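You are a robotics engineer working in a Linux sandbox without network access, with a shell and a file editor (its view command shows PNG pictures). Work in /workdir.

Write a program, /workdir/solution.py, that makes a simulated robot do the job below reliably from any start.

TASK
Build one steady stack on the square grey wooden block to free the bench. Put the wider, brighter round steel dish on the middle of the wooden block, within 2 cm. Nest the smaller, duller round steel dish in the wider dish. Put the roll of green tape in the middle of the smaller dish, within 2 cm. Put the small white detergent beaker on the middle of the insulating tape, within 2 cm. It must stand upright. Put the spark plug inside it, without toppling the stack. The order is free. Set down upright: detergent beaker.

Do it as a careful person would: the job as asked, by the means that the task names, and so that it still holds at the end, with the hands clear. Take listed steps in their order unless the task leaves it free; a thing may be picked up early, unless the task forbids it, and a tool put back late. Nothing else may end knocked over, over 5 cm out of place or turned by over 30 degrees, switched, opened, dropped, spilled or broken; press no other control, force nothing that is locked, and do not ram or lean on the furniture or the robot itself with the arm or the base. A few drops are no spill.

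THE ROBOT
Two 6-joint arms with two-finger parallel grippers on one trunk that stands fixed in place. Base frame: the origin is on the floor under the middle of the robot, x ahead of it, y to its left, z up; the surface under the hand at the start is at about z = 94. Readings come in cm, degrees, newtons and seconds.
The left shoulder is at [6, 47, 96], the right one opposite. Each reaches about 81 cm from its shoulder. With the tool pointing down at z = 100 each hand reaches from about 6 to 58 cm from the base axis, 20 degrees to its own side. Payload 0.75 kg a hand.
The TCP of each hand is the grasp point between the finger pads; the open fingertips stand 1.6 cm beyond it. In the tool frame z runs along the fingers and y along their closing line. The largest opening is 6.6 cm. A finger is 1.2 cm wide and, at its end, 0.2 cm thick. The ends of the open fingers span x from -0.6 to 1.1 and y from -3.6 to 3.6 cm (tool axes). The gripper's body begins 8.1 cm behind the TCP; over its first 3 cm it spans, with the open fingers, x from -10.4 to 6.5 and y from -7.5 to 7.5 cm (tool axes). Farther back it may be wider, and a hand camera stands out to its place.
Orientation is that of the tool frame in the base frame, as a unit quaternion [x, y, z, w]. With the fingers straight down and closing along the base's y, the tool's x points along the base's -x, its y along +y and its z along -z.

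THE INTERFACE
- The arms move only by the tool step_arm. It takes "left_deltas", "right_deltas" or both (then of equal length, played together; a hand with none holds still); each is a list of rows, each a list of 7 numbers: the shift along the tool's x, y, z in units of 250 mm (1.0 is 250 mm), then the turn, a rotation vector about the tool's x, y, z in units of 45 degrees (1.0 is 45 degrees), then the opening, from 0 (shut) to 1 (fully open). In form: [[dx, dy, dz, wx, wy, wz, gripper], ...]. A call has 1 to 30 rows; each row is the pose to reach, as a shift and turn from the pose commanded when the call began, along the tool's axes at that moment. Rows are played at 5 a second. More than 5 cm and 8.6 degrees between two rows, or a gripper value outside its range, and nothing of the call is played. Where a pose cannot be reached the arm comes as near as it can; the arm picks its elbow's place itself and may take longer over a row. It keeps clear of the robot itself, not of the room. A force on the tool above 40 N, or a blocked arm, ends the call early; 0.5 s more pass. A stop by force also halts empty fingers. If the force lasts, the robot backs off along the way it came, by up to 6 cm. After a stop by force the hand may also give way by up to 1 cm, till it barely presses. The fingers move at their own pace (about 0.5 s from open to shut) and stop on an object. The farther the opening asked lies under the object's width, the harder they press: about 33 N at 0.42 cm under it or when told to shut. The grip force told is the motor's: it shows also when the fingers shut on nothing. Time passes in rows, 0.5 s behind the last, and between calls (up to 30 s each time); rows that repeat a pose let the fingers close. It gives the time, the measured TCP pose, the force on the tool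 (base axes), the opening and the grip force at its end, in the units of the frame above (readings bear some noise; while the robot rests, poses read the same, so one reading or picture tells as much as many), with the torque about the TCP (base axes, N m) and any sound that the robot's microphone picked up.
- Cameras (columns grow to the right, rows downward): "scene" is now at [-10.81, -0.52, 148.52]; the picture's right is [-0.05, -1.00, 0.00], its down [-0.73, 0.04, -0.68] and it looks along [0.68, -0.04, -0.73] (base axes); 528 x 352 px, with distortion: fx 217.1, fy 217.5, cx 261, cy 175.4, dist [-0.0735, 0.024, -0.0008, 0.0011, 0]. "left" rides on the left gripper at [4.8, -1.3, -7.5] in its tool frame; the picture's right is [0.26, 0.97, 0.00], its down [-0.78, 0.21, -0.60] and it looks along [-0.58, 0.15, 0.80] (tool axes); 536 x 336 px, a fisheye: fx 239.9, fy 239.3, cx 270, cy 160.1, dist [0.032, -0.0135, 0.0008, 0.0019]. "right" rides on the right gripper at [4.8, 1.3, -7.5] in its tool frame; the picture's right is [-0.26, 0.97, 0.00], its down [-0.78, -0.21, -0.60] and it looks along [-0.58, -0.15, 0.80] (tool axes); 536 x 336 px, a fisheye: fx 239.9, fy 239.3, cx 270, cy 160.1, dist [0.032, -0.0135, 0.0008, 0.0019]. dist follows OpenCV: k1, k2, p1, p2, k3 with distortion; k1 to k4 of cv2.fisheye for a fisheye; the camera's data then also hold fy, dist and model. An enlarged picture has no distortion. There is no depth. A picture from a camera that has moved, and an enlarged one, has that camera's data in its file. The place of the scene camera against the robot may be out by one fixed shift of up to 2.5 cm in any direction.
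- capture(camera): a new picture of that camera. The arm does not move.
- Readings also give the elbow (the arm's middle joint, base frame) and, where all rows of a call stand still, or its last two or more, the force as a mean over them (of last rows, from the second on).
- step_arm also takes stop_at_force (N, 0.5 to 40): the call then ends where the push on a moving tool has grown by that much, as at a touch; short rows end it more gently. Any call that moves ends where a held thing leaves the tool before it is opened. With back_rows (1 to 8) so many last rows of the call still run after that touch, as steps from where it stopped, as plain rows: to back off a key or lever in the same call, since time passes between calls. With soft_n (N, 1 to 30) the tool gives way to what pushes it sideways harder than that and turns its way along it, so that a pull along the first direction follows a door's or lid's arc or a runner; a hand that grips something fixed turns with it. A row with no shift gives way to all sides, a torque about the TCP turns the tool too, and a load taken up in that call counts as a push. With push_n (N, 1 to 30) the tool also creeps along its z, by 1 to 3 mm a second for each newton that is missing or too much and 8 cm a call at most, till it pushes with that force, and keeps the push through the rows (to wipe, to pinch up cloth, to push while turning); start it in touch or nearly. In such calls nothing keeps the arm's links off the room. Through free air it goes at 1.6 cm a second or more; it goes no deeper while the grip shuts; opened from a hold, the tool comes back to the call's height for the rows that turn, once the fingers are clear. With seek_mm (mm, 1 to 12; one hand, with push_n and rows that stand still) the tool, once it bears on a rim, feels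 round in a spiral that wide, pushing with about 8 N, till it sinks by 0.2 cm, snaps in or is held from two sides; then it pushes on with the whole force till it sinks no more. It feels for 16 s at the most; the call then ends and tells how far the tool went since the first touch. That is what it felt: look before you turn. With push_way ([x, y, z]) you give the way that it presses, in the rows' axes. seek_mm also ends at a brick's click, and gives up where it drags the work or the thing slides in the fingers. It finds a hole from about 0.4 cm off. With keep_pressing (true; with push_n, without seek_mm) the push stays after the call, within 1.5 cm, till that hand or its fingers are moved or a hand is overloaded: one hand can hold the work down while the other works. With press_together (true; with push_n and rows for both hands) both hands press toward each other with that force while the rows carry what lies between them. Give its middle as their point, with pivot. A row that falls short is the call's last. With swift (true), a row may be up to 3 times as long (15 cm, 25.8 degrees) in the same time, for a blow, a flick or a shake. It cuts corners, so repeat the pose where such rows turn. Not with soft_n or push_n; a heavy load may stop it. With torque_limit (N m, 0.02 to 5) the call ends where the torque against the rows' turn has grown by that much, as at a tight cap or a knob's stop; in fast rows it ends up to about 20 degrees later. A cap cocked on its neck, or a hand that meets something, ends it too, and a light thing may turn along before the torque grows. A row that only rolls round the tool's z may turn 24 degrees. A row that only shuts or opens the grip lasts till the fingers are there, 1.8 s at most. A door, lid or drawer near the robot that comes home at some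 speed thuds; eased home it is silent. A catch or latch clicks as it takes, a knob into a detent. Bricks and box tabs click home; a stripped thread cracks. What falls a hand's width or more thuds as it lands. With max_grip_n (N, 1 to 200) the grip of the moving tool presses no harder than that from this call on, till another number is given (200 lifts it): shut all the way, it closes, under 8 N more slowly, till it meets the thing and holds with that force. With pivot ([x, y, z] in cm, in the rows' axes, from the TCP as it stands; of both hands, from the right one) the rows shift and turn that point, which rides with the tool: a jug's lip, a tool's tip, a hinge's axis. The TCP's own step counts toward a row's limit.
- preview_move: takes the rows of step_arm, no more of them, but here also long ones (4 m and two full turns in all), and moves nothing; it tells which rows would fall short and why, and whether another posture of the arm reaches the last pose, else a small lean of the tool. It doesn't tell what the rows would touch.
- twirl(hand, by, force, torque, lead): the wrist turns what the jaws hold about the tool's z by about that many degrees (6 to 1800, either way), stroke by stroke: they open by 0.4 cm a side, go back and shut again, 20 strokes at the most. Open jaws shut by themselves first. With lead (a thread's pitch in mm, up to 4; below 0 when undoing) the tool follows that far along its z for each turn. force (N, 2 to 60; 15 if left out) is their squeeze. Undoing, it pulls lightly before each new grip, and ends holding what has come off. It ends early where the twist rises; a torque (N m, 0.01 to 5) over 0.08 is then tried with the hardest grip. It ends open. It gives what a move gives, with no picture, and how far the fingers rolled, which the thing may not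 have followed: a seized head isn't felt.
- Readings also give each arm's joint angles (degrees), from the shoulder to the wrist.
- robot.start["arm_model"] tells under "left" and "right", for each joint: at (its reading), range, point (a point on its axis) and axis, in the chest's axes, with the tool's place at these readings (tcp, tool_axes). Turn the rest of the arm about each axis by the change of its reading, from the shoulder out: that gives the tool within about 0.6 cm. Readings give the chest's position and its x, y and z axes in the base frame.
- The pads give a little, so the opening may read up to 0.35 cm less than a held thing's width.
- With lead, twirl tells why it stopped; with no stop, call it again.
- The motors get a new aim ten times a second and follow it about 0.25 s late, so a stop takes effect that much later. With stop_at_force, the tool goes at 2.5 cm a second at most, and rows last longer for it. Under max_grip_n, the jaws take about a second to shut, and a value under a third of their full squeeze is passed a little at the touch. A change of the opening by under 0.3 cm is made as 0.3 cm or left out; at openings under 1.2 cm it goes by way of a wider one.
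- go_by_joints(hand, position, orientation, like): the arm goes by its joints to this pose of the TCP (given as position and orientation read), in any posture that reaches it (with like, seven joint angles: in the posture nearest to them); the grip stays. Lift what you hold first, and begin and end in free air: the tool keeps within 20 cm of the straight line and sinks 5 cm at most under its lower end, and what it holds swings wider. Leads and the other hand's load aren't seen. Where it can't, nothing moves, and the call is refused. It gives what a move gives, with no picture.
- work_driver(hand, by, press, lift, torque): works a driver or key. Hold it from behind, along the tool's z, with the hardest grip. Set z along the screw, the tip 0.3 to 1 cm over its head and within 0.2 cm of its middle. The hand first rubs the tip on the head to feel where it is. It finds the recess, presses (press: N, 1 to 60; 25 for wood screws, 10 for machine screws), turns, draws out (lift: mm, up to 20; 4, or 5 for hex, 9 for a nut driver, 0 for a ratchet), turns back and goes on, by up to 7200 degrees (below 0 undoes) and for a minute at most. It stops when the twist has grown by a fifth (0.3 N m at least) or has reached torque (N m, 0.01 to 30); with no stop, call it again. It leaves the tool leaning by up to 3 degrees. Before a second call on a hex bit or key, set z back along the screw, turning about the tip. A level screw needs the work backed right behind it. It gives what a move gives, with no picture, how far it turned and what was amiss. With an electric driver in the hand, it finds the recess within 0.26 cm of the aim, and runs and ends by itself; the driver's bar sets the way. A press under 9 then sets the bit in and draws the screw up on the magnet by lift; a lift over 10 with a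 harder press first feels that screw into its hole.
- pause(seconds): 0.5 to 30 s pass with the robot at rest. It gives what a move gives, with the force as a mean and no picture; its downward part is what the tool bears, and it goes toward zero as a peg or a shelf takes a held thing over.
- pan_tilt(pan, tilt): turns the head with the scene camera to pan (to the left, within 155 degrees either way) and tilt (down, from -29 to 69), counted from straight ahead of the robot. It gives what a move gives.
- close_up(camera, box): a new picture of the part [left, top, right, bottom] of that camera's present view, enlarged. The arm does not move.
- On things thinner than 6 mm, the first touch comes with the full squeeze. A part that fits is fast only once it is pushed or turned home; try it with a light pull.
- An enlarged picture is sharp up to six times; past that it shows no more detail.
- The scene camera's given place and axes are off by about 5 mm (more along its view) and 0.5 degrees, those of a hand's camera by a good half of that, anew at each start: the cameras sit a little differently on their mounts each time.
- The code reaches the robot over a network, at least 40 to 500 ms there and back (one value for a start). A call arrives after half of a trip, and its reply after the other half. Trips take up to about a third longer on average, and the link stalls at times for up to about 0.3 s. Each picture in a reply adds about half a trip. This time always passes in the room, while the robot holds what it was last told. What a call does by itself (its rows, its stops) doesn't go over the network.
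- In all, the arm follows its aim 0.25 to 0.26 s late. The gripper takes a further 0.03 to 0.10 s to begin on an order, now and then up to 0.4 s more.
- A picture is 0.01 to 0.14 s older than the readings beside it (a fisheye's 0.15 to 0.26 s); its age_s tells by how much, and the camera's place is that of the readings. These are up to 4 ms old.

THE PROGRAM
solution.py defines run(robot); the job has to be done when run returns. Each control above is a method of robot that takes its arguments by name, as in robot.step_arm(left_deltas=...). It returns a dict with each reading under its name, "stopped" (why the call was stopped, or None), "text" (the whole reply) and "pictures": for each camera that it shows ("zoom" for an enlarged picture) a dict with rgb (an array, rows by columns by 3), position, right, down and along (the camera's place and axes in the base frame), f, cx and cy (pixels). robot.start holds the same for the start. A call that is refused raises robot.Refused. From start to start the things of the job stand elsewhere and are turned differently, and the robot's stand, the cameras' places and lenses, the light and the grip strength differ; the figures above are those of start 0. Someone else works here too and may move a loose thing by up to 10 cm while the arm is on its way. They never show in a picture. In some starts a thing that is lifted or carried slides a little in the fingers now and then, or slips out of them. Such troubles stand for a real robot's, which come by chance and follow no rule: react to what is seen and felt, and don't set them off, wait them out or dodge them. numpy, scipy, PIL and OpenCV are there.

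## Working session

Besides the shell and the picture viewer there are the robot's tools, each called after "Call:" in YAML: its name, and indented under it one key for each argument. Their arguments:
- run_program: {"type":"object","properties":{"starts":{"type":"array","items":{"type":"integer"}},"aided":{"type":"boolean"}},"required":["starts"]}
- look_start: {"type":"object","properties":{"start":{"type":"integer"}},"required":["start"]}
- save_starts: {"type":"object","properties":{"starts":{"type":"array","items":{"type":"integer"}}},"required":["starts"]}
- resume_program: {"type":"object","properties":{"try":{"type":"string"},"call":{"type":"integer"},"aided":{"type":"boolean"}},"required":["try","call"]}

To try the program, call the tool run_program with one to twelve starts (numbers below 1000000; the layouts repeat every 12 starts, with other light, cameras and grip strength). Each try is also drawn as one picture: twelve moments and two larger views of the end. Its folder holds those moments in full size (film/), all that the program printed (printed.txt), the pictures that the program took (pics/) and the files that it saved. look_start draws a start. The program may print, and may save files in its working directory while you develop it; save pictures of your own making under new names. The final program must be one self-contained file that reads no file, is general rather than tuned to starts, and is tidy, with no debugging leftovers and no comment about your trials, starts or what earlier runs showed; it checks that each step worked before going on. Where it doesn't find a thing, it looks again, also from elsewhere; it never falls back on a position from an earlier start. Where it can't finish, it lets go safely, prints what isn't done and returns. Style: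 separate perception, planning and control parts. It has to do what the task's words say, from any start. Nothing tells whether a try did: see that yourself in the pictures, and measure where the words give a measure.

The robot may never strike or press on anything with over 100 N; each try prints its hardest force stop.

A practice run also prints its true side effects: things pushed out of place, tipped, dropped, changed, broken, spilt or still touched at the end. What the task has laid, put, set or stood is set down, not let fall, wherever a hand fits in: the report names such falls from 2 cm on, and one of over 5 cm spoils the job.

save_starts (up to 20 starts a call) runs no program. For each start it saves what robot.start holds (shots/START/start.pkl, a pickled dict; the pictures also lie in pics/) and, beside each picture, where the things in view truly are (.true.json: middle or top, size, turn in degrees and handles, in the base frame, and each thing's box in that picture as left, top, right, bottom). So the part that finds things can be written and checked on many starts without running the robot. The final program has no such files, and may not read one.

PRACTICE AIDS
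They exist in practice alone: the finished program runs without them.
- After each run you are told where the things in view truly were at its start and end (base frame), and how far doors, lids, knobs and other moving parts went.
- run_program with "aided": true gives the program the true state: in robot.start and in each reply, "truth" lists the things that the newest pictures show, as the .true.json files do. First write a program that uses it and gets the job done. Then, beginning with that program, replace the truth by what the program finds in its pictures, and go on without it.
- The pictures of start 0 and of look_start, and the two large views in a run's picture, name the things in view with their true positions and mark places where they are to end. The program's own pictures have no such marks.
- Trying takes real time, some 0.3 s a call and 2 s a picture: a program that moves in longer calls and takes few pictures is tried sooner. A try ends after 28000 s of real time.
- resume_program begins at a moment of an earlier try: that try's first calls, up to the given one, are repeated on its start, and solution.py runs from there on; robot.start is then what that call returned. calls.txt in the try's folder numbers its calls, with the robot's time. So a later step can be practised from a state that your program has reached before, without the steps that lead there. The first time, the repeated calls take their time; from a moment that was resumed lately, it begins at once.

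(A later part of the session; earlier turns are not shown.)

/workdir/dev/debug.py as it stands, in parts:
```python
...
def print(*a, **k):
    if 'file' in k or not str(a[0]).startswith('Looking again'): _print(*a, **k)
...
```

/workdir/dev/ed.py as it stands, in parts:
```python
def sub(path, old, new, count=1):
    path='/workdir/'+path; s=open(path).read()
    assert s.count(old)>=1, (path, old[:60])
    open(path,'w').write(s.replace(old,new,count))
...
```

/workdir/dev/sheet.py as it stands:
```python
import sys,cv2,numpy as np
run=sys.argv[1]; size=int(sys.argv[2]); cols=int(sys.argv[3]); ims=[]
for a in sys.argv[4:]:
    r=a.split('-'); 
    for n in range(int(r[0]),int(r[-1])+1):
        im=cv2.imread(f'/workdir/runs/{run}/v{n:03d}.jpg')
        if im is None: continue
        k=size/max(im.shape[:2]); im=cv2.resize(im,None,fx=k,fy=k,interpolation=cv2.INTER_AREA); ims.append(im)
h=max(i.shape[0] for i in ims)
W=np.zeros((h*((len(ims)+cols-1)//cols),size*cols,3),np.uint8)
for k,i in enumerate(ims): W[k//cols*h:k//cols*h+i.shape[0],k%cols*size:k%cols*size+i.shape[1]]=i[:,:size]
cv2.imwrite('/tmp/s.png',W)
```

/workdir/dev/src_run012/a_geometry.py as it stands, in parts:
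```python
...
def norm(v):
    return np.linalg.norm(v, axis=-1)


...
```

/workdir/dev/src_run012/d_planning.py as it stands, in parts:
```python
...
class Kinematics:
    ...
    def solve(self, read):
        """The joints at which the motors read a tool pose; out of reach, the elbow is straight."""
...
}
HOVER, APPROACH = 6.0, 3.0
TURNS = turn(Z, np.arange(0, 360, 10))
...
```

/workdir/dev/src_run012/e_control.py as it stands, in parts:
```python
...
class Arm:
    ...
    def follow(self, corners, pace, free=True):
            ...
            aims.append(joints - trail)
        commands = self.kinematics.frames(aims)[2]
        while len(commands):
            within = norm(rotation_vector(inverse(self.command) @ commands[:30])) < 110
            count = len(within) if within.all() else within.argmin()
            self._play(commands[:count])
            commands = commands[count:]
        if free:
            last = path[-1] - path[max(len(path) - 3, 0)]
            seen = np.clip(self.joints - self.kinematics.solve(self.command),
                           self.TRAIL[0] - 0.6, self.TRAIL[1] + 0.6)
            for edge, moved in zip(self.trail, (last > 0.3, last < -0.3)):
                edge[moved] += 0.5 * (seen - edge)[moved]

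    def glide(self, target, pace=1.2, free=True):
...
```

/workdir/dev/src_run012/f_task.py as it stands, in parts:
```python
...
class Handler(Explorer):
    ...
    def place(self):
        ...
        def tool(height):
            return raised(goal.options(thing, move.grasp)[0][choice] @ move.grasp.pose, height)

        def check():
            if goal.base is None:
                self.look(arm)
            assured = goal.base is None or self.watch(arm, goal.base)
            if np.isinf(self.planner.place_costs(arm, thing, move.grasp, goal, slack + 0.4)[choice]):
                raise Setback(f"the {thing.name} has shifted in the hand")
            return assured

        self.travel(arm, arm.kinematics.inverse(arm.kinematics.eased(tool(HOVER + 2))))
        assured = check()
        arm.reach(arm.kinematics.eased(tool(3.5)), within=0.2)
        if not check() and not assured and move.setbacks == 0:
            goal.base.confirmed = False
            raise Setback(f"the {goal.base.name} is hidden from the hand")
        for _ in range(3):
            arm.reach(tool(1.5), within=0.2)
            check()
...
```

View /tmp/s.png

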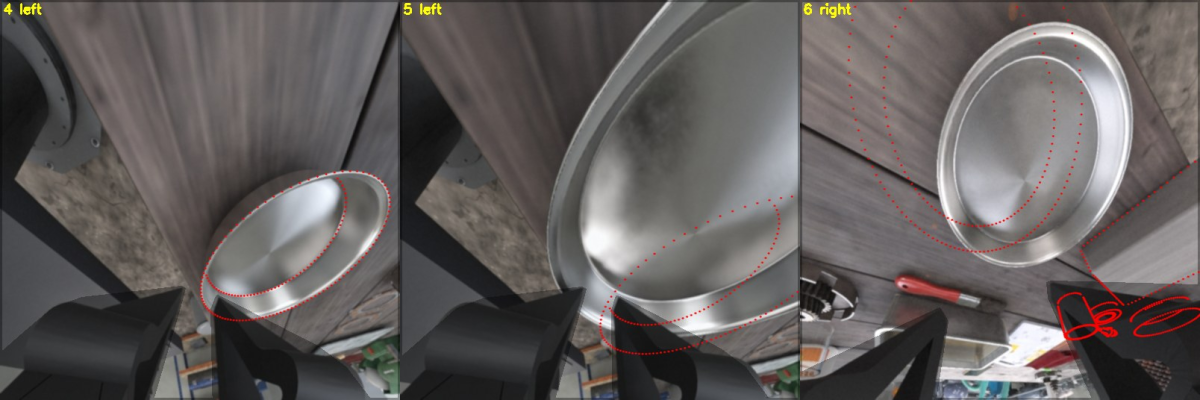

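```bash
cd /workdir && cat > dev/c1.py <<'E'
import re,glob,sys,numpy as np
np.set_printoptions(precision=2,suppress=True,linewidth=200)
seqs=[]
for f in sorted(sum([glob.glob(f'/workdir/runs/{p}*/log.txt') for p in sys.argv[1:]],[])):
    prev=None
    for l in open(f):
        m=re.match(r'  c\d+ t\d+ (\w) to \[(.*?)\] miss \[(.*?)\] ([\d.]+) F.*trail \[(.*?)\]',l)
        if not m:
            prev=None; continue
        to=np.array(m[2].split(),float); miss=np.array(m[3].split(),float)
        if prev is not None and np.allclose(prev,to,atol=.02): seqs[-1].append(miss)
        else: seqs.append([miss])
        prev=to
for n in (1,2,3):
    S=np.array([s for s in seqs if len(s)==n]); N=np.linalg.norm(S,axis=2)
    print(n,len(S),'median',np.median(N,0),'p90',np.percentile(N,90,axis=0),'max',N.max(0),'zmin',S[...,2].min(0))
E
python dev/c1.py 011 012; grep -h -B1 'grip (0.0' runs/01[12]_*/log.txt | grep ' to ' | sed -E 's/.*miss \[([^]]*)\].*/\1/' | python -c "
import sys,numpy as np
a=np.loadtxt(sys.stdin); print('at grip', np.round(np.percentile(np.abs(a),[50,90,100],axis=0),2), a[:,2].min())"; grep -hE -B1 'grip \([1-9]|grip \(0\.[1-9]|grip \(np' runs/01[12]_*/log.txt | grep ' to ' | sed -E 's/.*miss \[([^]]*)\].*/\1/' | python -c "
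import sys,numpy as np
a=np.loadtxt(sys.stdin); print('at release', np.round(np.percentile(np.abs(a),[50,90,100],axis=0),2), a[:,2].min(),a[:,2].max())"
```

```text
1 572 median [0.21] p90 [0.46] max [2.34] zmin [-2.34]
2 52 median [0.28 0.14] p90 [0.46 0.21] max [0.66 0.25] zmin [-0.58 -0.23]
3 55 median [0.38 0.32 0.31] p90 [0.77 0.65 0.62] max [1.18 1.24 0.96] zmin [-1.17 -1.24 -0.9 ]
at grip [[0.09 0.09 0.12]
 [0.2  0.19 0.27]
 [0.29 0.3  0.41]] -0.41
at release [[0.06 0.05 0.12]
 [0.15 0.12 0.29]
 [0.23 0.24 0.58]] -0.58 0.42
```

```bash
cd /workdir && grep -hE -B1 'miss \[[^]]* -(1\.[3-9]|2\.)[0-9 ]*\]' runs/01[12]_*/log.txt | cut -c1-160 | head -20; for f in runs/01[12]_*/log.txt; do sed -n '/== pick spark/,/grip (0.0/p' $f | grep -oE '[+-] spark +[0-9.]+' | tr -d '\n' | sed 's/ spark */ /g'; echo -n ' | '; done; echo; for t in wide small tape beaker spark; do echo -n "$t held: "; grep -hE "^     H $t" runs/01[12]_*/log.txt | grep -oE '[0-9.]+@' | tr -d @ | sort -n | head -6 | tr '\n' ' '; echo; done
```

```text
!! setback the pose is out of reach
  c17 t39 l to [ 29.54  -9.3  105.25] miss [-0.25 -0.35 -1.46] 1.5 F[ 14. -30.   8.] w2.25 trail [-0.4  2.6 -0.5  0.7 -0.1 -0.5] 
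--
  c27 grip (0.0, 40.0) w0.42 f32.9 moved [ 0.13 -0.09  0.09] F[ 4. -3.  6.] 
  c28 t62 l to [ 37.72 -10.06 101.53] miss [ 0.05  0.05 -1.76] 2.2 F[  8. -11.  -5.] w0.42 trail [ 0.1  3.6  0.3  0.4  0.4 -0.4] 
--
  c75 grip (0.0, 40.0) w1.38 f32.3 moved [ 0.05  0.03 -0.05] F[10. 10. 12.] 
  c76 t139 r to [ 49.02  -2.51 100.38] miss [-0.23 -0.09 -1.33] 1.9 F[ 6.  7. -4.] w1.38 trail [-0.1  2.3  0.8  0.2 -0.2 -0.2] 
--
  c21 grip (0.0, 40.0) w0.38 f32.7 moved [-0.02 -0.15  0.05] F[-2.  4.  4.] 
  c22 t45 l to [ 34.83  -5.58 101.44] miss [-0.07 -0.05 -2.34] 2.7 F[ 16. -24.   0.] w0.34 trail [-0.   2.9  1.   0.8 -0.2 -0.3] 
+ 0.61+ 0.67 | + 0.65+ 0.64 | + 0.63+ 0.68 | + 0.65+ 0.69 | + 0.67+ 0.74 | + 0.65+ 0.69 | + 0.66- 0.05+ 0.62+ 0.68+ 0.71 | + 0.64+ 0.68 | + 0.61+ 0.60+ 0.59+ 0.60 | - 0.14+ 0.53+ 0.62+ 0.63 | + 0.69+ 0.72 | + 0.64+ 0.65 | 
wide held: 0.67 0.76 0.77 0.78 0.78 0.79 
small held: 0.66 0.67 0.67 0.67 0.68 0.68 
tape held: 0.76 0.79 0.80 0.80 0.80 0.80 
beaker held: 0.79 0.80 0.80 0.82 0.82 0.83 
spark held: 0.58 0.60 0.62 0.64 0.65 0.66 
```

```bash
cd /workdir/dev && python - <<'E'
from ed import *
sub('src/e_control.py', """            last = path[-1] - path[max(len(path) - 3, 0)]
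            seen = np.clip(self.joints - self.kinematics.solve(self.command),
                           self.TRAIL[0] - 0.6, self.TRAIL[1] + 0.6)
            for edge, moved in zip(self.trail, (last > 0.3, last < -0.3)):
                edge[moved] += 0.5 * (seen - edge)[moved]
""", """            seen = np.clip(self.joints - self.kinematics.solve(self.command),
                           self.TRAIL[0] - 0.8, 1.6 * self.TRAIL[1] + 0.6)
            self.trail += 0.7 * (seen - self.trail) * np.isclose(self.trail, trail)
            self.trail.sort(axis=0)
""")
sub('src/d_planning.py', "HOVER, APPROACH = 6.0, 3.0", "HOVER, APPROACH = 7.0, 4.0")
sub('src/f_task.py', "tool(HOVER + 2)", "tool(HOVER + 1)")
E
cd .. && ./build.sh debug && cd dev && timeout 570 python p1.py 0 2 3 5 7 2>&1 | tail -40 | cut -c1-150
```

```text
2016 solution.py
0 spark  l  c3.5 (st0.3 pl2.9) tilt 20/44 camx -0.7 [-54, 27, 80, 11, 56, 147] [-66, 42, 36, -3, 59, 4] 0.4s ([0.1, -0.3, 5.0], 26)
2 spark  r ASIDE c7.3 (st0.2 pl5.6) tilt 15/15 camx -0.3 [38, 48, 44, 14, 82, -67] [22, 9, 102, -14, 75, 117] 4.7s ([36.2, -38.1, 95.2], 90)
2 spark  r  c2.6 (st0.1 pl1.8) tilt 28/40 camx -0.6 [-6, 6, 109, 30, 70, 72] [64, 2, 89, -37, 73, 70] 0.3s ([0.3, 0.0, 4.8], 22)
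3 spark  l  c3.9 (st0.3 pl2.6) tilt 22/44 camx -0.7 [-24, 53, 37, 22, 89, 64] [-58, 20, 69, 39, 69, -65] 0.3s ([0.3, 0.0, 5.0], 26)
5 spark  l  c3.4 (st0.1 pl1.8) tilt 28/40 camx -0.6 [-15, 19, 94, 9, 40, 163] [-64, 14, 75, 37, 74, -69] 0.3s ([0.3, 0.0, 4.8], 22)
7 spark  l  c4.1 (st0.1 pl1.8) tilt 30/40 camx -0.6 [27, 29, 80, 26, 86, 78] [42, -31, 114, -28, 68, 46] 0.3s ([0.3, 0.0, 4.8], 22)
```

Call:
run_program:
  starts: [100,101,102,103,104,105,106,107,108,109,110,111]
  aided: true

```text
start 100: the program ran to its end; ended at 252 s after 135 calls; force stops 0; side effects: none; picture: runs/013_start100/film.png
truly, at the start (base frame, cm): steel parts dish middle [38.2, -9.8, 96.1], turned 135.0 degrees; wood offcut middle [36.2, 11.9, 96.5], turned 13.0 degrees; oil dish middle [36.7, 33.1, 95.7], turned 98.0 degrees; insulating tape middle [49.8, 19.9, 94.9], turned 130.0 degrees; beaker of detergent middle [50.7, 7.9, 97.8], turned -122.0 degrees; spark plug middle [50.0, 30.2, 95.2], turned 93.0 degrees; plastic water pitcher middle [42.5, -76.5, 103.3], turned 0.0 degrees; cork-lined clutch plate middle [63.0, -44.0, 94.2], turned -60.0 degrees; cork-lined clutch plate middle [64.0, -55.5, 94.2], turned -78.0 degrees; empty clutch basket middle [64.0, -31.5, 96.6], turned -90.0 degrees
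truly, at the end (base frame, cm): steel parts dish middle [36.1, 12.0, 101.1], turned 150.0 degrees; wood offcut middle [36.2, 11.9, 96.5], turned 13.0 degrees; oil dish middle [36.0, 12.2, 102.1], turned 176.0 degrees; insulating tape middle [36.1, 12.2, 101.7], turned 115.0 degrees; beaker of detergent middle [36.3, 12.3, 106.5], turned -136.0 degrees; spark plug middle [37.1, 12.3, 106.8], turned -6.0 degrees; plastic water pitcher middle [42.5, -76.5, 103.3], turned 0.0 degrees; cork-lined clutch plate middle [63.0, -44.0, 94.2], turned -60.0 degrees; cork-lined clutch plate middle [64.0, -55.5, 94.2], turned -78.0 degrees; empty clutch basket middle [64.0, -31.5, 96.6], turned -90.0 degrees
The stack is complete.
real 632 s, 45 looks; #2 lost spark plug; #11 the spark plug has moved; #19 the spark plug has moved; #34 spark plu moved 5.5; #35 the spark plug has moved

start 101: the program ran to its end; ended at 213 s after 116 calls; force stops 0; side effects: none; picture: runs/013_start101/film.png
truly, at the start (base frame, cm): steel parts dish middle [39.0, -5.9, 96.1], turned 104.0 degrees; wood offcut middle [34.5, 13.3, 96.5], turned -95.0 degrees; oil dish middle [41.5, 33.3, 95.7], turned 106.0 degrees; insulating tape middle [49.6, 19.7, 94.9], turned 26.0 degrees; beaker of detergent middle [51.8, 9.4, 97.8], turned -57.0 degrees; spark plug middle [54.5, 36.7, 95.2], turned 177.0 degrees; plastic water pitcher middle [42.5, -76.5, 103.3], turned 0.0 degrees; cork-lined clutch plate middle [63.0, -44.0, 94.2], turned -60.0 degrees; cork-lined clutch plate middle [64.0, -55.5, 94.2], turned -78.0 degrees; empty clutch basket middle [64.0, -31.5, 96.6], turned -90.0 degrees
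truly, at the end (base frame, cm): steel parts dish middle [34.7, 13.2, 101.1], turned 109.0 degrees; wood offcut middle [34.5, 13.3, 96.5], turned -95.0 degrees; oil dish middle [34.6, 13.1, 102.1], turned 75.0 degrees; insulating tape middle [34.7, 13.0, 101.7], turned 10.0 degrees; beaker of detergent middle [34.9, 13.1, 106.5], turned -65.0 degrees; spark plug middle [35.3, 13.1, 106.7], turned -1.0 degrees; plastic water pitcher middle [42.5, -76.5, 103.3], turned 0.0 degrees; cork-lined clutch plate middle [63.0, -44.0, 94.2], turned -60.0 degrees; cork-lined clutch plate middle [64.0, -55.5, 94.2], turned -78.0 degrees; empty clutch basket middle [64.0, -31.5, 96.6], turned -90.0 degrees
The stack is complete.
real 545 s, 41 looks

start 102: the program ran to its end; ended at 237 s after 118 calls; force stops 0; side effects: none; picture: runs/013_start102/film.png
truly, at the start (base frame, cm): steel parts dish middle [37.6, -6.8, 96.1], turned -171.0 degrees; wood offcut middle [34.7, 23.9, 96.5], turned -175.0 degrees; oil dish middle [38.6, 50.9, 95.7], turned -119.0 degrees; insulating tape middle [44.0, 36.8, 94.9], turned 119.0 degrees; beaker of detergent middle [49.5, 18.6, 97.8], turned 151.0 degrees; spark plug middle [54.9, 47.8, 95.2], turned 54.0 degrees; plastic water pitcher middle [42.5, -66.5, 103.3], turned 0.0 degrees; cork-lined clutch plate middle [64.0, -45.5, 94.2], turned -78.0 degrees; cork-lined clutch plate middle [63.0, -34.0, 94.2], turned -60.0 degrees; vice jaw middle [30.0, -88.0, 101.0], slid to 0.0 (shut 0.0, open 8.0); vice screw bar middle [22.5, -88.0, 98.6], turned to 0.0 degrees (shut 0.0, open 200.0)
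truly, at the end (base frame, cm): steel parts dish middle [34.6, 24.0, 101.1], turned -155.0 degrees; wood offcut middle [34.7, 23.9, 96.5], turned -175.0 degrees; oil dish middle [34.3, 23.8, 102.1], turned -159.0 degrees; insulating tape middle [34.4, 23.7, 101.7], turned 84.0 degrees; beaker of detergent middle [35.0, 23.8, 106.5], turned 135.0 degrees; spark plug middle [35.3, 23.7, 106.6], turned -2.0 degrees; plastic water pitcher middle [42.5, -66.5, 103.3], turned 0.0 degrees; cork-lined clutch plate middle [64.0, -45.5, 94.2], turned -78.0 degrees; cork-lined clutch plate middle [63.0, -34.0, 94.2], turned -60.0 degrees; vice jaw middle [30.0, -88.0, 101.0], slid to 0.0 (shut 0.0, open 8.0); vice screw bar middle [22.5, -88.0, 98.6], turned to 0.0 degrees (shut 0.0, open 200.0)
truly, parts that move: vice jaw slides from 0 (shut) to 80 (open) mm: 0 at the start, 0 to 0 on the way, 0 at the end; vice screw bar turns from 0 (shut) to 200 (open) degrees: 0 at the start, 0 to 0 on the way, 0 at the end
The stack is complete.
real 621 s, 38 looks

start 103: the program ran to its end; ended at 205 s after 119 calls; force stops 0; side effects: none; picture: runs/013_start103/film.png
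truly, at the start (base frame, cm): steel parts dish middle [60.8, 39.2, 96.1], turned 129.0 degrees; wood offcut middle [28.3, 56.4, 96.5], turned -50.0 degrees; oil dish middle [16.1, 80.4, 95.7], turned -141.0 degrees; insulating tape middle [41.7, 65.8, 94.9], turned 61.0 degrees; beaker of detergent middle [49.5, 60.8, 97.8], turned -45.0 degrees; spark plug middle [35.0, 74.4, 95.2], turned -54.0 degrees
truly, at the end (base frame, cm): steel parts dish middle [28.4, 56.5, 101.1], turned 106.0 degrees; wood offcut middle [28.3, 56.4, 96.5], turned -50.0 degrees; oil dish middle [28.3, 56.7, 102.1], turned 57.0 degrees; insulating tape middle [28.1, 56.6, 101.7], turned 15.0 degrees; beaker of detergent middle [28.2, 56.9, 106.5], turned -32.0 degrees; spark plug middle [28.7, 56.8, 106.7], turned -8.0 degrees; oiling brush middle [66.0, 49.8, 94.7], turned 135.0 degrees
The stack is complete.
real 537 s, 41 looks; #2 lost beaker

start 104: the program ran to its end; ended at 372 s after 208 calls; force stops 0; side effects: none; picture: runs/013_start104/film.png
truly, at the start (base frame, cm): steel parts dish middle [44.1, -6.1, 96.1], turned 173.0 degrees; wood offcut middle [35.1, 17.1, 96.5], turned 111.0 degrees; oil dish middle [35.9, 40.1, 95.7], turned -66.0 degrees; insulating tape middle [50.7, 22.3, 94.9], turned 36.0 degrees; beaker of detergent middle [53.7, 11.6, 97.8], turned -139.0 degrees; spark plug middle [48.5, 34.9, 95.2], turned -73.0 degrees; plastic water pitcher middle [42.5, -71.5, 103.3], turned 0.0 degrees; cork-lined clutch plate middle [63.0, -39.0, 94.2], turned -60.0 degrees; cork-lined clutch plate middle [64.0, -50.5, 94.2], turned -78.0 degrees; empty clutch basket middle [64.0, -26.5, 96.6], turned -90.0 degrees
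truly, at the end (base frame, cm): steel parts dish middle [35.0, 17.4, 101.1], turned -174.0 degrees; wood offcut middle [35.1, 17.1, 96.5], turned 111.0 degrees; oil dish middle [34.9, 17.5, 102.1], turned -104.0 degrees; insulating tape middle [34.9, 17.4, 101.7], turned 23.0 degrees; beaker of detergent middle [34.9, 17.5, 106.5], turned -145.0 degrees; spark plug middle [61.6, 35.5, 96.2], turned -27.0 degrees; plastic water pitcher middle [42.5, -71.5, 103.3], turned 0.0 degrees; cork-lined clutch plate middle [63.0, -39.0, 94.2], turned -60.0 degrees; cork-lined clutch plate middle [64.0, -50.5, 94.2], turned -78.0 degrees
truly, parts that move: degreaser spray trigger turns from 0 (shut) to 20 (open) degrees: -0 at the start, -0 to -0 on the way, -0 at the end
Stopping: not found: spark plug.
Not in place: spark plug.
real 906 s, 68 looks; #33 the fingers did not close on the spark plug; #34 lost spark plug; #38 the left arm stopped early: stopped in row 6 (left hand): the held thi; #38 lost spark plug; #43 lost spark plug; #44 lost spark plug; #46 lost spark plug

start 105: the program ran to its end; ended at 278 s after 156 calls; force stops 0; side effects: none; picture: runs/013_start105/film.png
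truly, at the start (base frame, cm): steel parts dish middle [31.6, -10.4, 96.1], turned 119.0 degrees; wood offcut middle [31.2, 14.2, 96.5], turned 100.0 degrees; oil dish middle [35.6, 39.9, 95.7], turned -26.0 degrees; insulating tape middle [47.0, 19.0, 94.9], turned -90.0 degrees; beaker of detergent middle [45.2, 10.8, 97.8], turned -26.0 degrees; spark plug middle [44.6, 28.6, 95.2], turned -170.0 degrees; plastic water pitcher middle [37.5, -76.5, 103.3], turned 0.0 degrees; cork-lined clutch plate middle [58.0, -44.0, 94.2], turned -60.0 degrees; cork-lined clutch plate middle [59.0, -55.5, 94.2], turned -78.0 degrees; empty clutch basket middle [59.0, -31.5, 96.6], turned -90.0 degrees
truly, at the end (base frame, cm): steel parts dish middle [31.5, 14.0, 101.1], turned 141.0 degrees; wood offcut middle [31.2, 14.2, 96.5], turned 100.0 degrees; oil dish middle [31.3, 14.1, 102.1], turned -113.0 degrees; insulating tape middle [31.2, 14.2, 101.7], turned -102.0 degrees; beaker of detergent middle [31.5, 14.2, 106.5], turned -33.0 degrees; spark plug middle [31.9, 14.1, 106.7], turned -7.0 degrees; plastic water pitcher middle [37.5, -76.5, 103.3], turned 0.0 degrees; cork-lined clutch plate middle [58.0, -44.0, 94.2], turned -60.0 degrees; cork-lined clutch plate middle [59.0, -55.5, 94.2], turned -78.0 degrees; empty clutch basket middle [59.0, -31.5, 96.6], turned -90.0 degrees
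The stack is complete.
real 702 s, 52 looks; #11 the left arm stopped early: stopped in row 6 (left hand): the held thi; #11 lost small dish; #35 the left arm stopped early: stopped in row 6 (left hand): the held thi; #35 lost spark plug

start 106: the program ran to its end; ended at 277 s after 151 calls; force stops 0; side effects: none; picture: runs/013_start106/film.png
truly, at the start (base frame, cm): steel parts dish middle [43.5, -13.1, 96.1], turned -37.0 degrees; wood offcut middle [35.8, 29.0, 96.5], turned 35.0 degrees; oil dish middle [36.6, 47.7, 95.7], turned 20.0 degrees; insulating tape middle [52.5, 24.5, 94.9], turned -167.0 degrees; beaker of detergent middle [42.3, 3.7, 97.8], turned -140.0 degrees; spark plug middle [54.8, 32.3, 95.2], turned 33.0 degrees; plastic water pitcher middle [42.5, -71.5, 103.3], turned 0.0 degrees; cork-lined clutch plate middle [63.0, -39.0, 94.2], turned -60.0 degrees; cork-lined clutch plate middle [64.0, -50.5, 94.2], turned -78.0 degrees; empty clutch basket middle [64.0, -26.5, 96.6], turned -90.0 degrees
truly, at the end (base frame, cm): steel parts dish middle [36.6, 29.3, 101.1], turned -21.0 degrees; wood offcut middle [35.9, 29.0, 96.5], turned 35.0 degrees; oil dish middle [36.4, 29.4, 102.1], turned -27.0 degrees; insulating tape middle [36.5, 29.3, 101.7], turned 172.0 degrees; beaker of detergent middle [36.8, 29.6, 106.5], turned -141.0 degrees; spark plug middle [37.3, 29.6, 106.7], turned 1.0 degrees; plastic water pitcher middle [42.5, -71.5, 103.3], turned 0.0 degrees; cork-lined clutch plate middle [63.0, -39.0, 94.2], turned -60.0 degrees; cork-lined clutch plate middle [64.0, -50.5, 94.2], turned -78.0 degrees
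The stack is complete.
real 713 s, 51 looks; #8 the wooden block is hidden from the hand

start 107: the program ran to its end; ended at 206 s after 113 calls; force stops 0; side effects: none; picture: runs/013_start107/film.png
truly, at the start (base frame, cm): steel parts dish middle [35.5, -1.3, 96.1], turned 95.0 degrees; wood offcut middle [39.3, 19.1, 96.5], turned -174.0 degrees; oil dish middle [45.2, 46.2, 95.7], turned -3.0 degrees; insulating tape middle [52.5, 14.8, 94.9], turned 9.0 degrees; beaker of detergent middle [48.2, 5.6, 97.8], turned 81.0 degrees; spark plug middle [43.5, 34.1, 95.2], turned -177.0 degrees; plastic water pitcher middle [42.5, -71.5, 103.3], turned 0.0 degrees; cork-lined clutch plate middle [63.0, -39.0, 94.2], turned -60.0 degrees; cork-lined clutch plate middle [64.0, -50.5, 94.2], turned -78.0 degrees; empty clutch basket middle [64.0, -26.5, 96.6], turned -90.0 degrees
truly, at the end (base frame, cm): steel parts dish middle [39.2, 19.0, 101.1], turned 99.0 degrees; wood offcut middle [39.3, 19.1, 96.5], turned -174.0 degrees; oil dish middle [39.1, 18.6, 102.1], turned -48.0 degrees; insulating tape middle [39.0, 18.6, 101.7], turned 14.0 degrees; beaker of detergent middle [38.8, 18.4, 106.5], turned 75.0 degrees; spark plug middle [39.2, 18.5, 106.6], turned -4.0 degrees; plastic water pitcher middle [42.5, -71.5, 103.3], turned 0.0 degrees; cork-lined clutch plate middle [63.0, -39.0, 94.2], turned -60.0 degrees; cork-lined clutch plate middle [64.0, -50.5, 94.2], turned -78.0 degrees; empty clutch basket middle [64.0, -26.5, 96.6], turned -90.0 degrees
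The stack is complete.
real 548 s, 38 looks

start 108: the program ran to its end; ended at 319 s after 155 calls; force stops 0; side effects: none; picture: runs/013_start108/film.png
truly, at the start (base frame, cm): steel parts dish middle [31.8, -31.6, 96.1], turned -92.0 degrees; wood offcut middle [30.5, -10.7, 96.5], turned -29.0 degrees; oil dish middle [32.4, 22.2, 95.7], turned 130.0 degrees; insulating tape middle [48.5, -2.8, 94.9], turned -160.0 degrees; beaker of detergent middle [46.7, -12.6, 97.8], turned 141.0 degrees; spark plug middle [39.3, 8.2, 95.2], turned 154.0 degrees; oiling brush middle [51.9, -31.5, 94.7], turned 90.0 degrees
truly, at the end (base frame, cm): steel parts dish middle [30.0, -10.5, 101.1], turned 3.0 degrees; wood offcut middle [30.5, -10.7, 96.5], turned -29.0 degrees; oil dish middle [30.0, -10.5, 102.1], turned 151.0 degrees; insulating tape middle [30.0, -10.3, 101.7], turned -89.0 degrees; beaker of detergent middle [29.9, -10.6, 106.5], turned 157.0 degrees; spark plug middle [30.3, -10.9, 106.7], turned -62.0 degrees; oiling brush middle [51.9, -31.5, 94.7], turned 90.0 degrees; empty clutch basket middle [59.0, -51.5, 96.6], turned -90.0 degrees; cork-lined clutch plate middle [58.0, -64.0, 94.2], turned -60.0 degrees; steel wash tray middle [62.5, -30.5, 97.7], turned -90.0 degrees
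The stack is complete.
real 810 s, 52 looks

start 109: the program ran to its end; ended at 232 s after 134 calls; force stops 0; side effects: none; picture: runs/013_start109/film.png
truly, at the start (base frame, cm): steel parts dish middle [40.1, -12.3, 96.1], turned -167.0 degrees; wood offcut middle [37.8, 21.5, 96.5], turned -174.0 degrees; oil dish middle [42.6, 38.5, 95.7], turned 113.0 degrees; insulating tape middle [50.1, 17.0, 94.9], turned -9.0 degrees; beaker of detergent middle [47.4, 6.7, 97.8], turned 86.0 degrees; spark plug middle [54.0, 34.2, 95.2], turned -90.0 degrees; plastic water pitcher middle [42.5, -71.5, 103.3], turned 0.0 degrees; cork-lined clutch plate middle [63.0, -39.0, 94.2], turned -60.0 degrees; cork-lined clutch plate middle [64.0, -50.5, 94.2], turned -78.0 degrees; empty clutch basket middle [64.0, -26.5, 96.6], turned -90.0 degrees
truly, at the end (base frame, cm): steel parts dish middle [37.4, 21.8, 101.1], turned -154.0 degrees; wood offcut middle [37.8, 21.5, 96.5], turned -174.0 degrees; oil dish middle [37.4, 21.8, 102.1], turned 77.0 degrees; insulating tape middle [37.4, 21.7, 101.7], turned -1.0 degrees; beaker of detergent middle [37.5, 21.3, 106.5], turned 77.0 degrees; spark plug middle [37.8, 21.4, 106.6], turned 4.0 degrees; plastic water pitcher middle [42.5, -71.5, 103.3], turned 0.0 degrees; cork-lined clutch plate middle [63.0, -39.0, 94.2], turned -60.0 degrees; cork-lined clutch plate middle [64.0, -50.5, 94.2], turned -78.0 degrees; empty clutch basket middle [64.0, -26.5, 96.6], turned -90.0 degrees
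The stack is complete.
real 598 s, 44 looks; #7 the wooden block is not seen in its place

start 110: the program ran to its end; ended at 252 s after 145 calls; force stops 0; side effects: none; picture: runs/013_start110/film.png
truly, at the start (base frame, cm): steel parts dish middle [35.8, -49.8, 96.1], turned 42.0 degrees; wood offcut middle [31.6, -19.0, 96.5], turned 37.0 degrees; oil dish middle [39.5, 4.2, 95.7], turned 150.0 degrees; insulating tape middle [45.3, -22.5, 94.9], turned 96.0 degrees; beaker of detergent middle [45.9, -30.8, 97.8], turned -94.0 degrees; spark plug middle [46.5, -10.9, 95.2], turned 104.0 degrees; oiling brush middle [51.9, -51.5, 94.7], turned 90.0 degrees; steel wash tray middle [62.5, -50.5, 97.7], turned -90.0 degrees
truly, at the end (base frame, cm): steel parts dish middle [31.4, -19.2, 101.1], turned 88.0 degrees; wood offcut middle [31.6, -19.0, 96.5], turned 37.0 degrees; oil dish middle [31.6, -19.4, 102.1], turned 140.0 degrees; insulating tape middle [31.5, -19.3, 101.7], turned 113.0 degrees; beaker of detergent middle [31.6, -19.4, 106.5], turned -68.0 degrees; spark plug middle [32.0, -19.3, 106.6], turned 5.0 degrees; oiling brush middle [51.9, -51.5, 94.7], turned 90.0 degrees; steel wash tray middle [62.5, -50.5, 97.7], turned -90.0 degrees; empty clutch basket middle [59.0, -71.5, 96.6], turned -90.0 degrees
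The stack is complete.
real 664 s, 48 looks; #11 the small dish is not seen in the hand

start 111: the program ran to its end; ended at 369 s after 187 calls; force stops 3, the hardest at 40 N; side effects: none; picture: runs/013_start111/film.png
truly, at the start (base frame, cm): steel parts dish middle [42.9, -12.0, 96.1], turned -17.0 degrees; wood offcut middle [40.3, 12.6, 96.5], turned -10.0 degrees; oil dish middle [48.4, 38.9, 95.7], turned -157.0 degrees; insulating tape middle [54.1, 24.5, 94.9], turned -108.0 degrees; beaker of detergent middle [54.5, 13.7, 97.8], turned 98.0 degrees; spark plug middle [59.0, 34.2, 95.2], turned -90.0 degrees; plastic water pitcher middle [47.5, -71.5, 103.3], turned 0.0 degrees; cork-lined clutch plate middle [68.0, -39.0, 94.2], turned -60.0 degrees; cork-lined clutch plate middle [69.0, -50.5, 94.2], turned -78.0 degrees
truly, at the end (base frame, cm): steel parts dish middle [40.7, 13.3, 101.1], turned 132.0 degrees; wood offcut middle [40.3, 12.6, 96.5], turned -9.0 degrees; oil dish middle [40.6, 13.2, 102.1], turned -161.0 degrees; insulating tape middle [40.6, 13.2, 101.7], turned -106.0 degrees; beaker of detergent middle [40.7, 13.6, 106.5], turned 96.0 degrees; spark plug middle [41.1, 13.7, 106.7], turned 3.0 degrees; plastic water pitcher middle [47.5, -71.5, 103.3], turned 0.0 degrees
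truly, parts that move: degreaser spray trigger turns from 0 (shut) to 20 (open) degrees: -0 at the start, -0 to -0 on the way, -0 at the end
The stack is complete.
real 988 s, 58 looks; #3 steel par moved 5.9; #4 the wide dish is not seen in its place; #5 lost wooden block; #5 lost beaker; #6 lost wide dish; #6 lost beaker; #7 lost wooden block; #9 lost wooden block
```

```bash
cd /workdir && python dev/c1.py 013; sed -n '/== pick spark/,/^#47 /p' runs/013_start104/log.txt | grep -vE '^     [+-] (wood|wide|small|tape|beak)' | grep -vE 'rests1 z(99|100|101|103)' | sed -E 's/ trail .*\]//' | cut -c1-150
```

```text
1 691 median [0.21] p90 [0.56] max [26.72] zmin [-10.43]
2 48 median [0.3  0.12] p90 [0.44 0.17] max [0.78 0.22] zmin [-0.48 -0.19]
3 34 median [0.32 0.29 0.16] p90 [0.76 0.56 0.34] max [1.08 0.64 0.58] zmin [-0.95 -0.63 -0.58]
== pick spark plug left Inside cost 2.7 q [-26.  44.  53.  17. 101.  43.] grasp [-0.56  0.    2.76] [ 0.88 -0.   -0.47]
  c92 t149 l to [ 50.55  27.37 101.9 ] miss [ 0.02 -0.13 -0.  ] 0.4 F[-21.  12.  -8.] w3.33 
#32 look c93 2.3s jump [-0.05 -0.01  0.15 -0.16  0.02 -0.03]
     + spark  0.63@1.00 err[ 0.2  -1.77 -0.04] tilt90/0
  c94 t152 l to [50.14 28.71 99.25] miss [ 0.1  -0.2  -0.77] 0.9 F[ 28. -16.   6.] w3.33 
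  c95 t153 l to [50.14 28.71 99.25] miss [ 0.03  0.01 -0.29] 0.5 F[ 28. -15.   7.] w3.33 
  c96 t154 l to [50.14 28.71 99.25] miss [0.02 0.08 0.  ] 0.2 F[ 27. -13.   6.] w3.33 
#33 look c97 2.0s jump [ 0.01 -0.01 -0.   -0.07 -0.04 -0.  ]
     + spark  0.64@1.00 err[ 0.2  -1.77 -0.04] tilt90/0
  c98 t157 l to [49.55 30.5  95.72] miss [-0.03 -0.17 -0.06] 0.5 F[ 24. -12.   3.] w3.33 
  c99 grip (0.0, 40.0) w0.0 f23.4 moved [0.04 0.04 0.05] F[ 24. -13.   3.] 
!! setback the fingers did not close on the spark plug
  c100 grip (1.8,) w1.79 f0.0 moved [-0.03  0.07 -0.06] F[ 24. -12.   2.] 
  c101 t163 l to [ 50.58  27.31 101.82] miss [0.02 0.02 0.03] 0.3 F[-27.  16. -11.] w1.79 
  c102 t166 l to [ 53.93  31.66 110.11] miss [-0.13  0.1  -0.15] 0.5 F[20. -6.  9.] w6.6 
#34 look c103 3.2s jump [ 0.    0.01  0.   -0.01 -0.02  0.07]
     - spark  0.04@1.00 err[-6.2  -4.17  0.16] tilt90/30
!! lost spark plug
   ? spark plug rests1 z94 score 0.60 at [54.98 35.5  95.16] err[ 0.08 -1.8   0.16] tilt90/30 3.7s
  c104 t173 l to [ 56.62  35.18 115.72] miss [-0.14  0.13  0.13] 0.2 F[23. -4. 15.] w6.6 
#35 look c105 2.0s jump [-0.04 -0.01  0.02 -0.22  0.2   0.43]
     + spark  0.66@1.00 err[ 0.16 -1.77  0.16] tilt90/30
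== pick spark plug left Inside cost 5.7 q [-20.  52.  39.  17.  98.  34.] grasp [-0.66 -0.12  2.68] [ 0.93  0.16 -0.34]
  c106 t182 l to [ 56.76  30.59 102.3 ] miss [-0.   -0.03  0.08] 0.2 F[-19.   8.  -6.] w3.2 
#36 look c107 1.4s jump [ 0.02  0.02  0.12  0.16 -0.   -0.26]
     + spark  0.65@1.00 err[ 0.16 -1.79  0.16] tilt90/30
  c108 t184 l to [56.62 31.69 99.53] miss [ 0.01 -0.24 -0.08] 0.4 F[-32.  12. -11.] w3.2 
  c109 t185 l to [56.62 31.69 99.53] miss [-0.02 -0.13 -0.21] 0.3 F[ 34. -14.   9.] w3.2 
  c110 t187 l to [56.62 31.69 99.53] miss [ 0.13 -0.03 -0.2 ] 0.2 F[ 24. -10.   4.] w3.2 
#37 look c111 1.5s jump [-0.04 -0.02  0.04 -0.04  0.03  0.04]
     + spark  0.68@1.00 err[ 0.2  -1.78  0.16] tilt90/30
  c112 t190 l to [56.46 33.21 95.82] miss [ 0.07 -0.05  0.  ] 0.4 F[ 32. -13.   5.] w3.19 
  c113 grip (0.0, 40.0) w0.94 f33.2 moved [-0.02  0.01  0.  ] F[ 31. -11.   5.] 
  c114 t193 l to [56.51 33.17 99.83] miss [-0.04  0.01 -0.36] 0.3 F[ -4.   3. -11.] w0.94 
#38 look c115 1.7s jump [ 0.01  0.   -0.03 -0.03 -0.02 -0.03]
     H spark  0.72@0.78 err[ 0.25 -1.73  0.06] tilt89/31 grasp [-0.63 -0.19  2.73] [ 0.92  0.18 -0.34]
== place spark plug Inside
!! setback the left arm stopped early: stopped in row 6 (left hand): the held thing left the tool; the commanded pose is now the measured one
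  c116 t196 l to [ 36.05  15.75 119.02] miss [ 18.74  15.94 -10.43] 67.8 F[-1.  0. -1.] w0.0 stopped in row 6 (left hand): the held thing left the too
  c117 grip (0.0,) w0.0 f26.4 moved [ 0.    0.   -0.01] F[-2. -0. -1.] 
!! lost spark plug
  c118 grip (1.8,) w1.79 f0.0 moved [ 0.   -0.02  0.  ] F[-11.   5.  -8.] 
  c119 t202 l to [ 39.42  11.61 117.18] miss [-0.28  0.33  0.95] 1.8 F[ -1.   3. -10.] w6.6 
#39 look c120 2.4s jump [ 0.05  0.07 -0.3  -0.22 -0.26 -0.21]
   ? inside False False 
  c121 t206 l to [ 37.88  13.18 122.  ] miss [-0.41  0.08  0.56] 0.6 F[ 12. -13.  16.] w6.6 
#40 look c122 1.8s jump [ 0.14 -0.17 -0.09  0.19  0.7   0.04]
   ? inside False False 
  c123 t210 l to [ 39.52  11.52 114.65] miss [-0.22  0.38  0.76] 1.0 F[-14.  12. -15.] w6.6 
#41 look c124 2.9s jump [ 0.01 -0.    0.17 -0.04  0.52 -0.07]
   ? inside False False 
  c125 t215 l to [ 54.29  33.53 116.51] miss [0.12 0.76 0.18] 0.8 F[23. -5. 16.] w6.6 
#42 look c126 1.6s jump [-0.05 -0.01  0.07  0.29 -0.42  0.11]
   ? spark plug rests1 z94 score 0.53 at [62.06 34.06 95.16] err[ 0.46 -1.44 -1.04] tilt90/150 3.6s
  c127 t220 l to [ 63.15  33.84 111.99] miss [-0.06 -0.24  0.28] 0.8 F[-25.   4. -13.] w6.6 
#43 look c128 2.7s jump [-0.01 -0.    0.02  0.08 -0.11  0.04]
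     - spark  0.24@1.00 err[ 0.46 -1.44 -1.04] tilt90/150
!! lost spark plug
   ? spark plug rests1 z94 score 0.38 at [81.52 13.17 95.16] err[ 19.92 -22.33  -1.04] tilt90/150 4.3s
  c129 t226 l to [ 60.63  22.   115.06] miss [ 0.31  0.33 -0.19] 0.8 F[24. -9. 12.] w6.6 
#44 look c130 2.6s jump [-0.01  0.    0.01  0.03 -0.09  0.05]
     - spark  0.14@1.00 err[ 19.92 -22.33  -1.04] tilt90/150
!! lost spark plug
   ? spark plug rests1 z94 score 0.31 at [62.18 -3.37 95.16] err[  0.58 -38.87  -1.04] tilt90/150 3.6s
  c131 t234 l to [ 30.11  45.42 116.11] miss [-0.62  0.14  0.33] 0.9 F[10. -1.  9.] w6.6 
#45 scan 
     wooden block [35.54 15.59 94.  ] 0.77 err[ 0.44 -1.51  0.  ] tilt0/0 
     wide dish [35.13 15.86 99.  ] 0.88 err[ 0.13 -1.54  0.  ] tilt0/0 
     small dish [ 35.05  15.87 100.4 ] 0.78 err[ 0.15 -1.63  0.05] tilt0/0 
     tape [ 35.22  15.85 100.8 ] 0.77 err[ 0.32 -1.55  0.05] tilt0/0 
     beaker [ 35.31  15.92 102.7 ] 0.88 err[ 0.41 -1.58 -0.05] tilt0/0 
     spark plug [62.18 -3.37 95.16] 0.07 err[  0.58 -38.87  -1.04] tilt90/150
  c139 t243 l to [ 53.65   4.03 111.92] miss [-0.25 -0.4  -0.09] 0.2 F[-20.  18. -13.] w6.6 
#46 look c140 2.2s jump [-0.01  0.    0.01  0.   -0.05  0.02]
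     - spark  0.05@1.00 err[  0.58 -38.87  -1.04] tilt90/150
!! lost spark plug
   ? spark plug rests1 z94 score 0.39 at [ 66.85 -24.8   95.16] err[  5.25 -60.3   -1.04] tilt90/150 3.1s
  c141 t251 l to [ 30.11  45.42 116.12] miss [-0.09  0.19  0.13] 0.2 F[11. -1.  9.] w6.6 
  c142 t254 r to [ 60.95 -27.19 115.06] miss [ 0.06 -0.07  0.02] 0.6 F[-18.  -8.  -9.] w6.6 
  mount right [ 0.11 -0.13 -0.58]
#47 look c143 2.2s jump [ 0.  0.  0. -0.  0. -0.]
```

```bash
cd /workdir/dev && python sheet.py 013_start104 400 4 32-43
```

```text
(no output)
```

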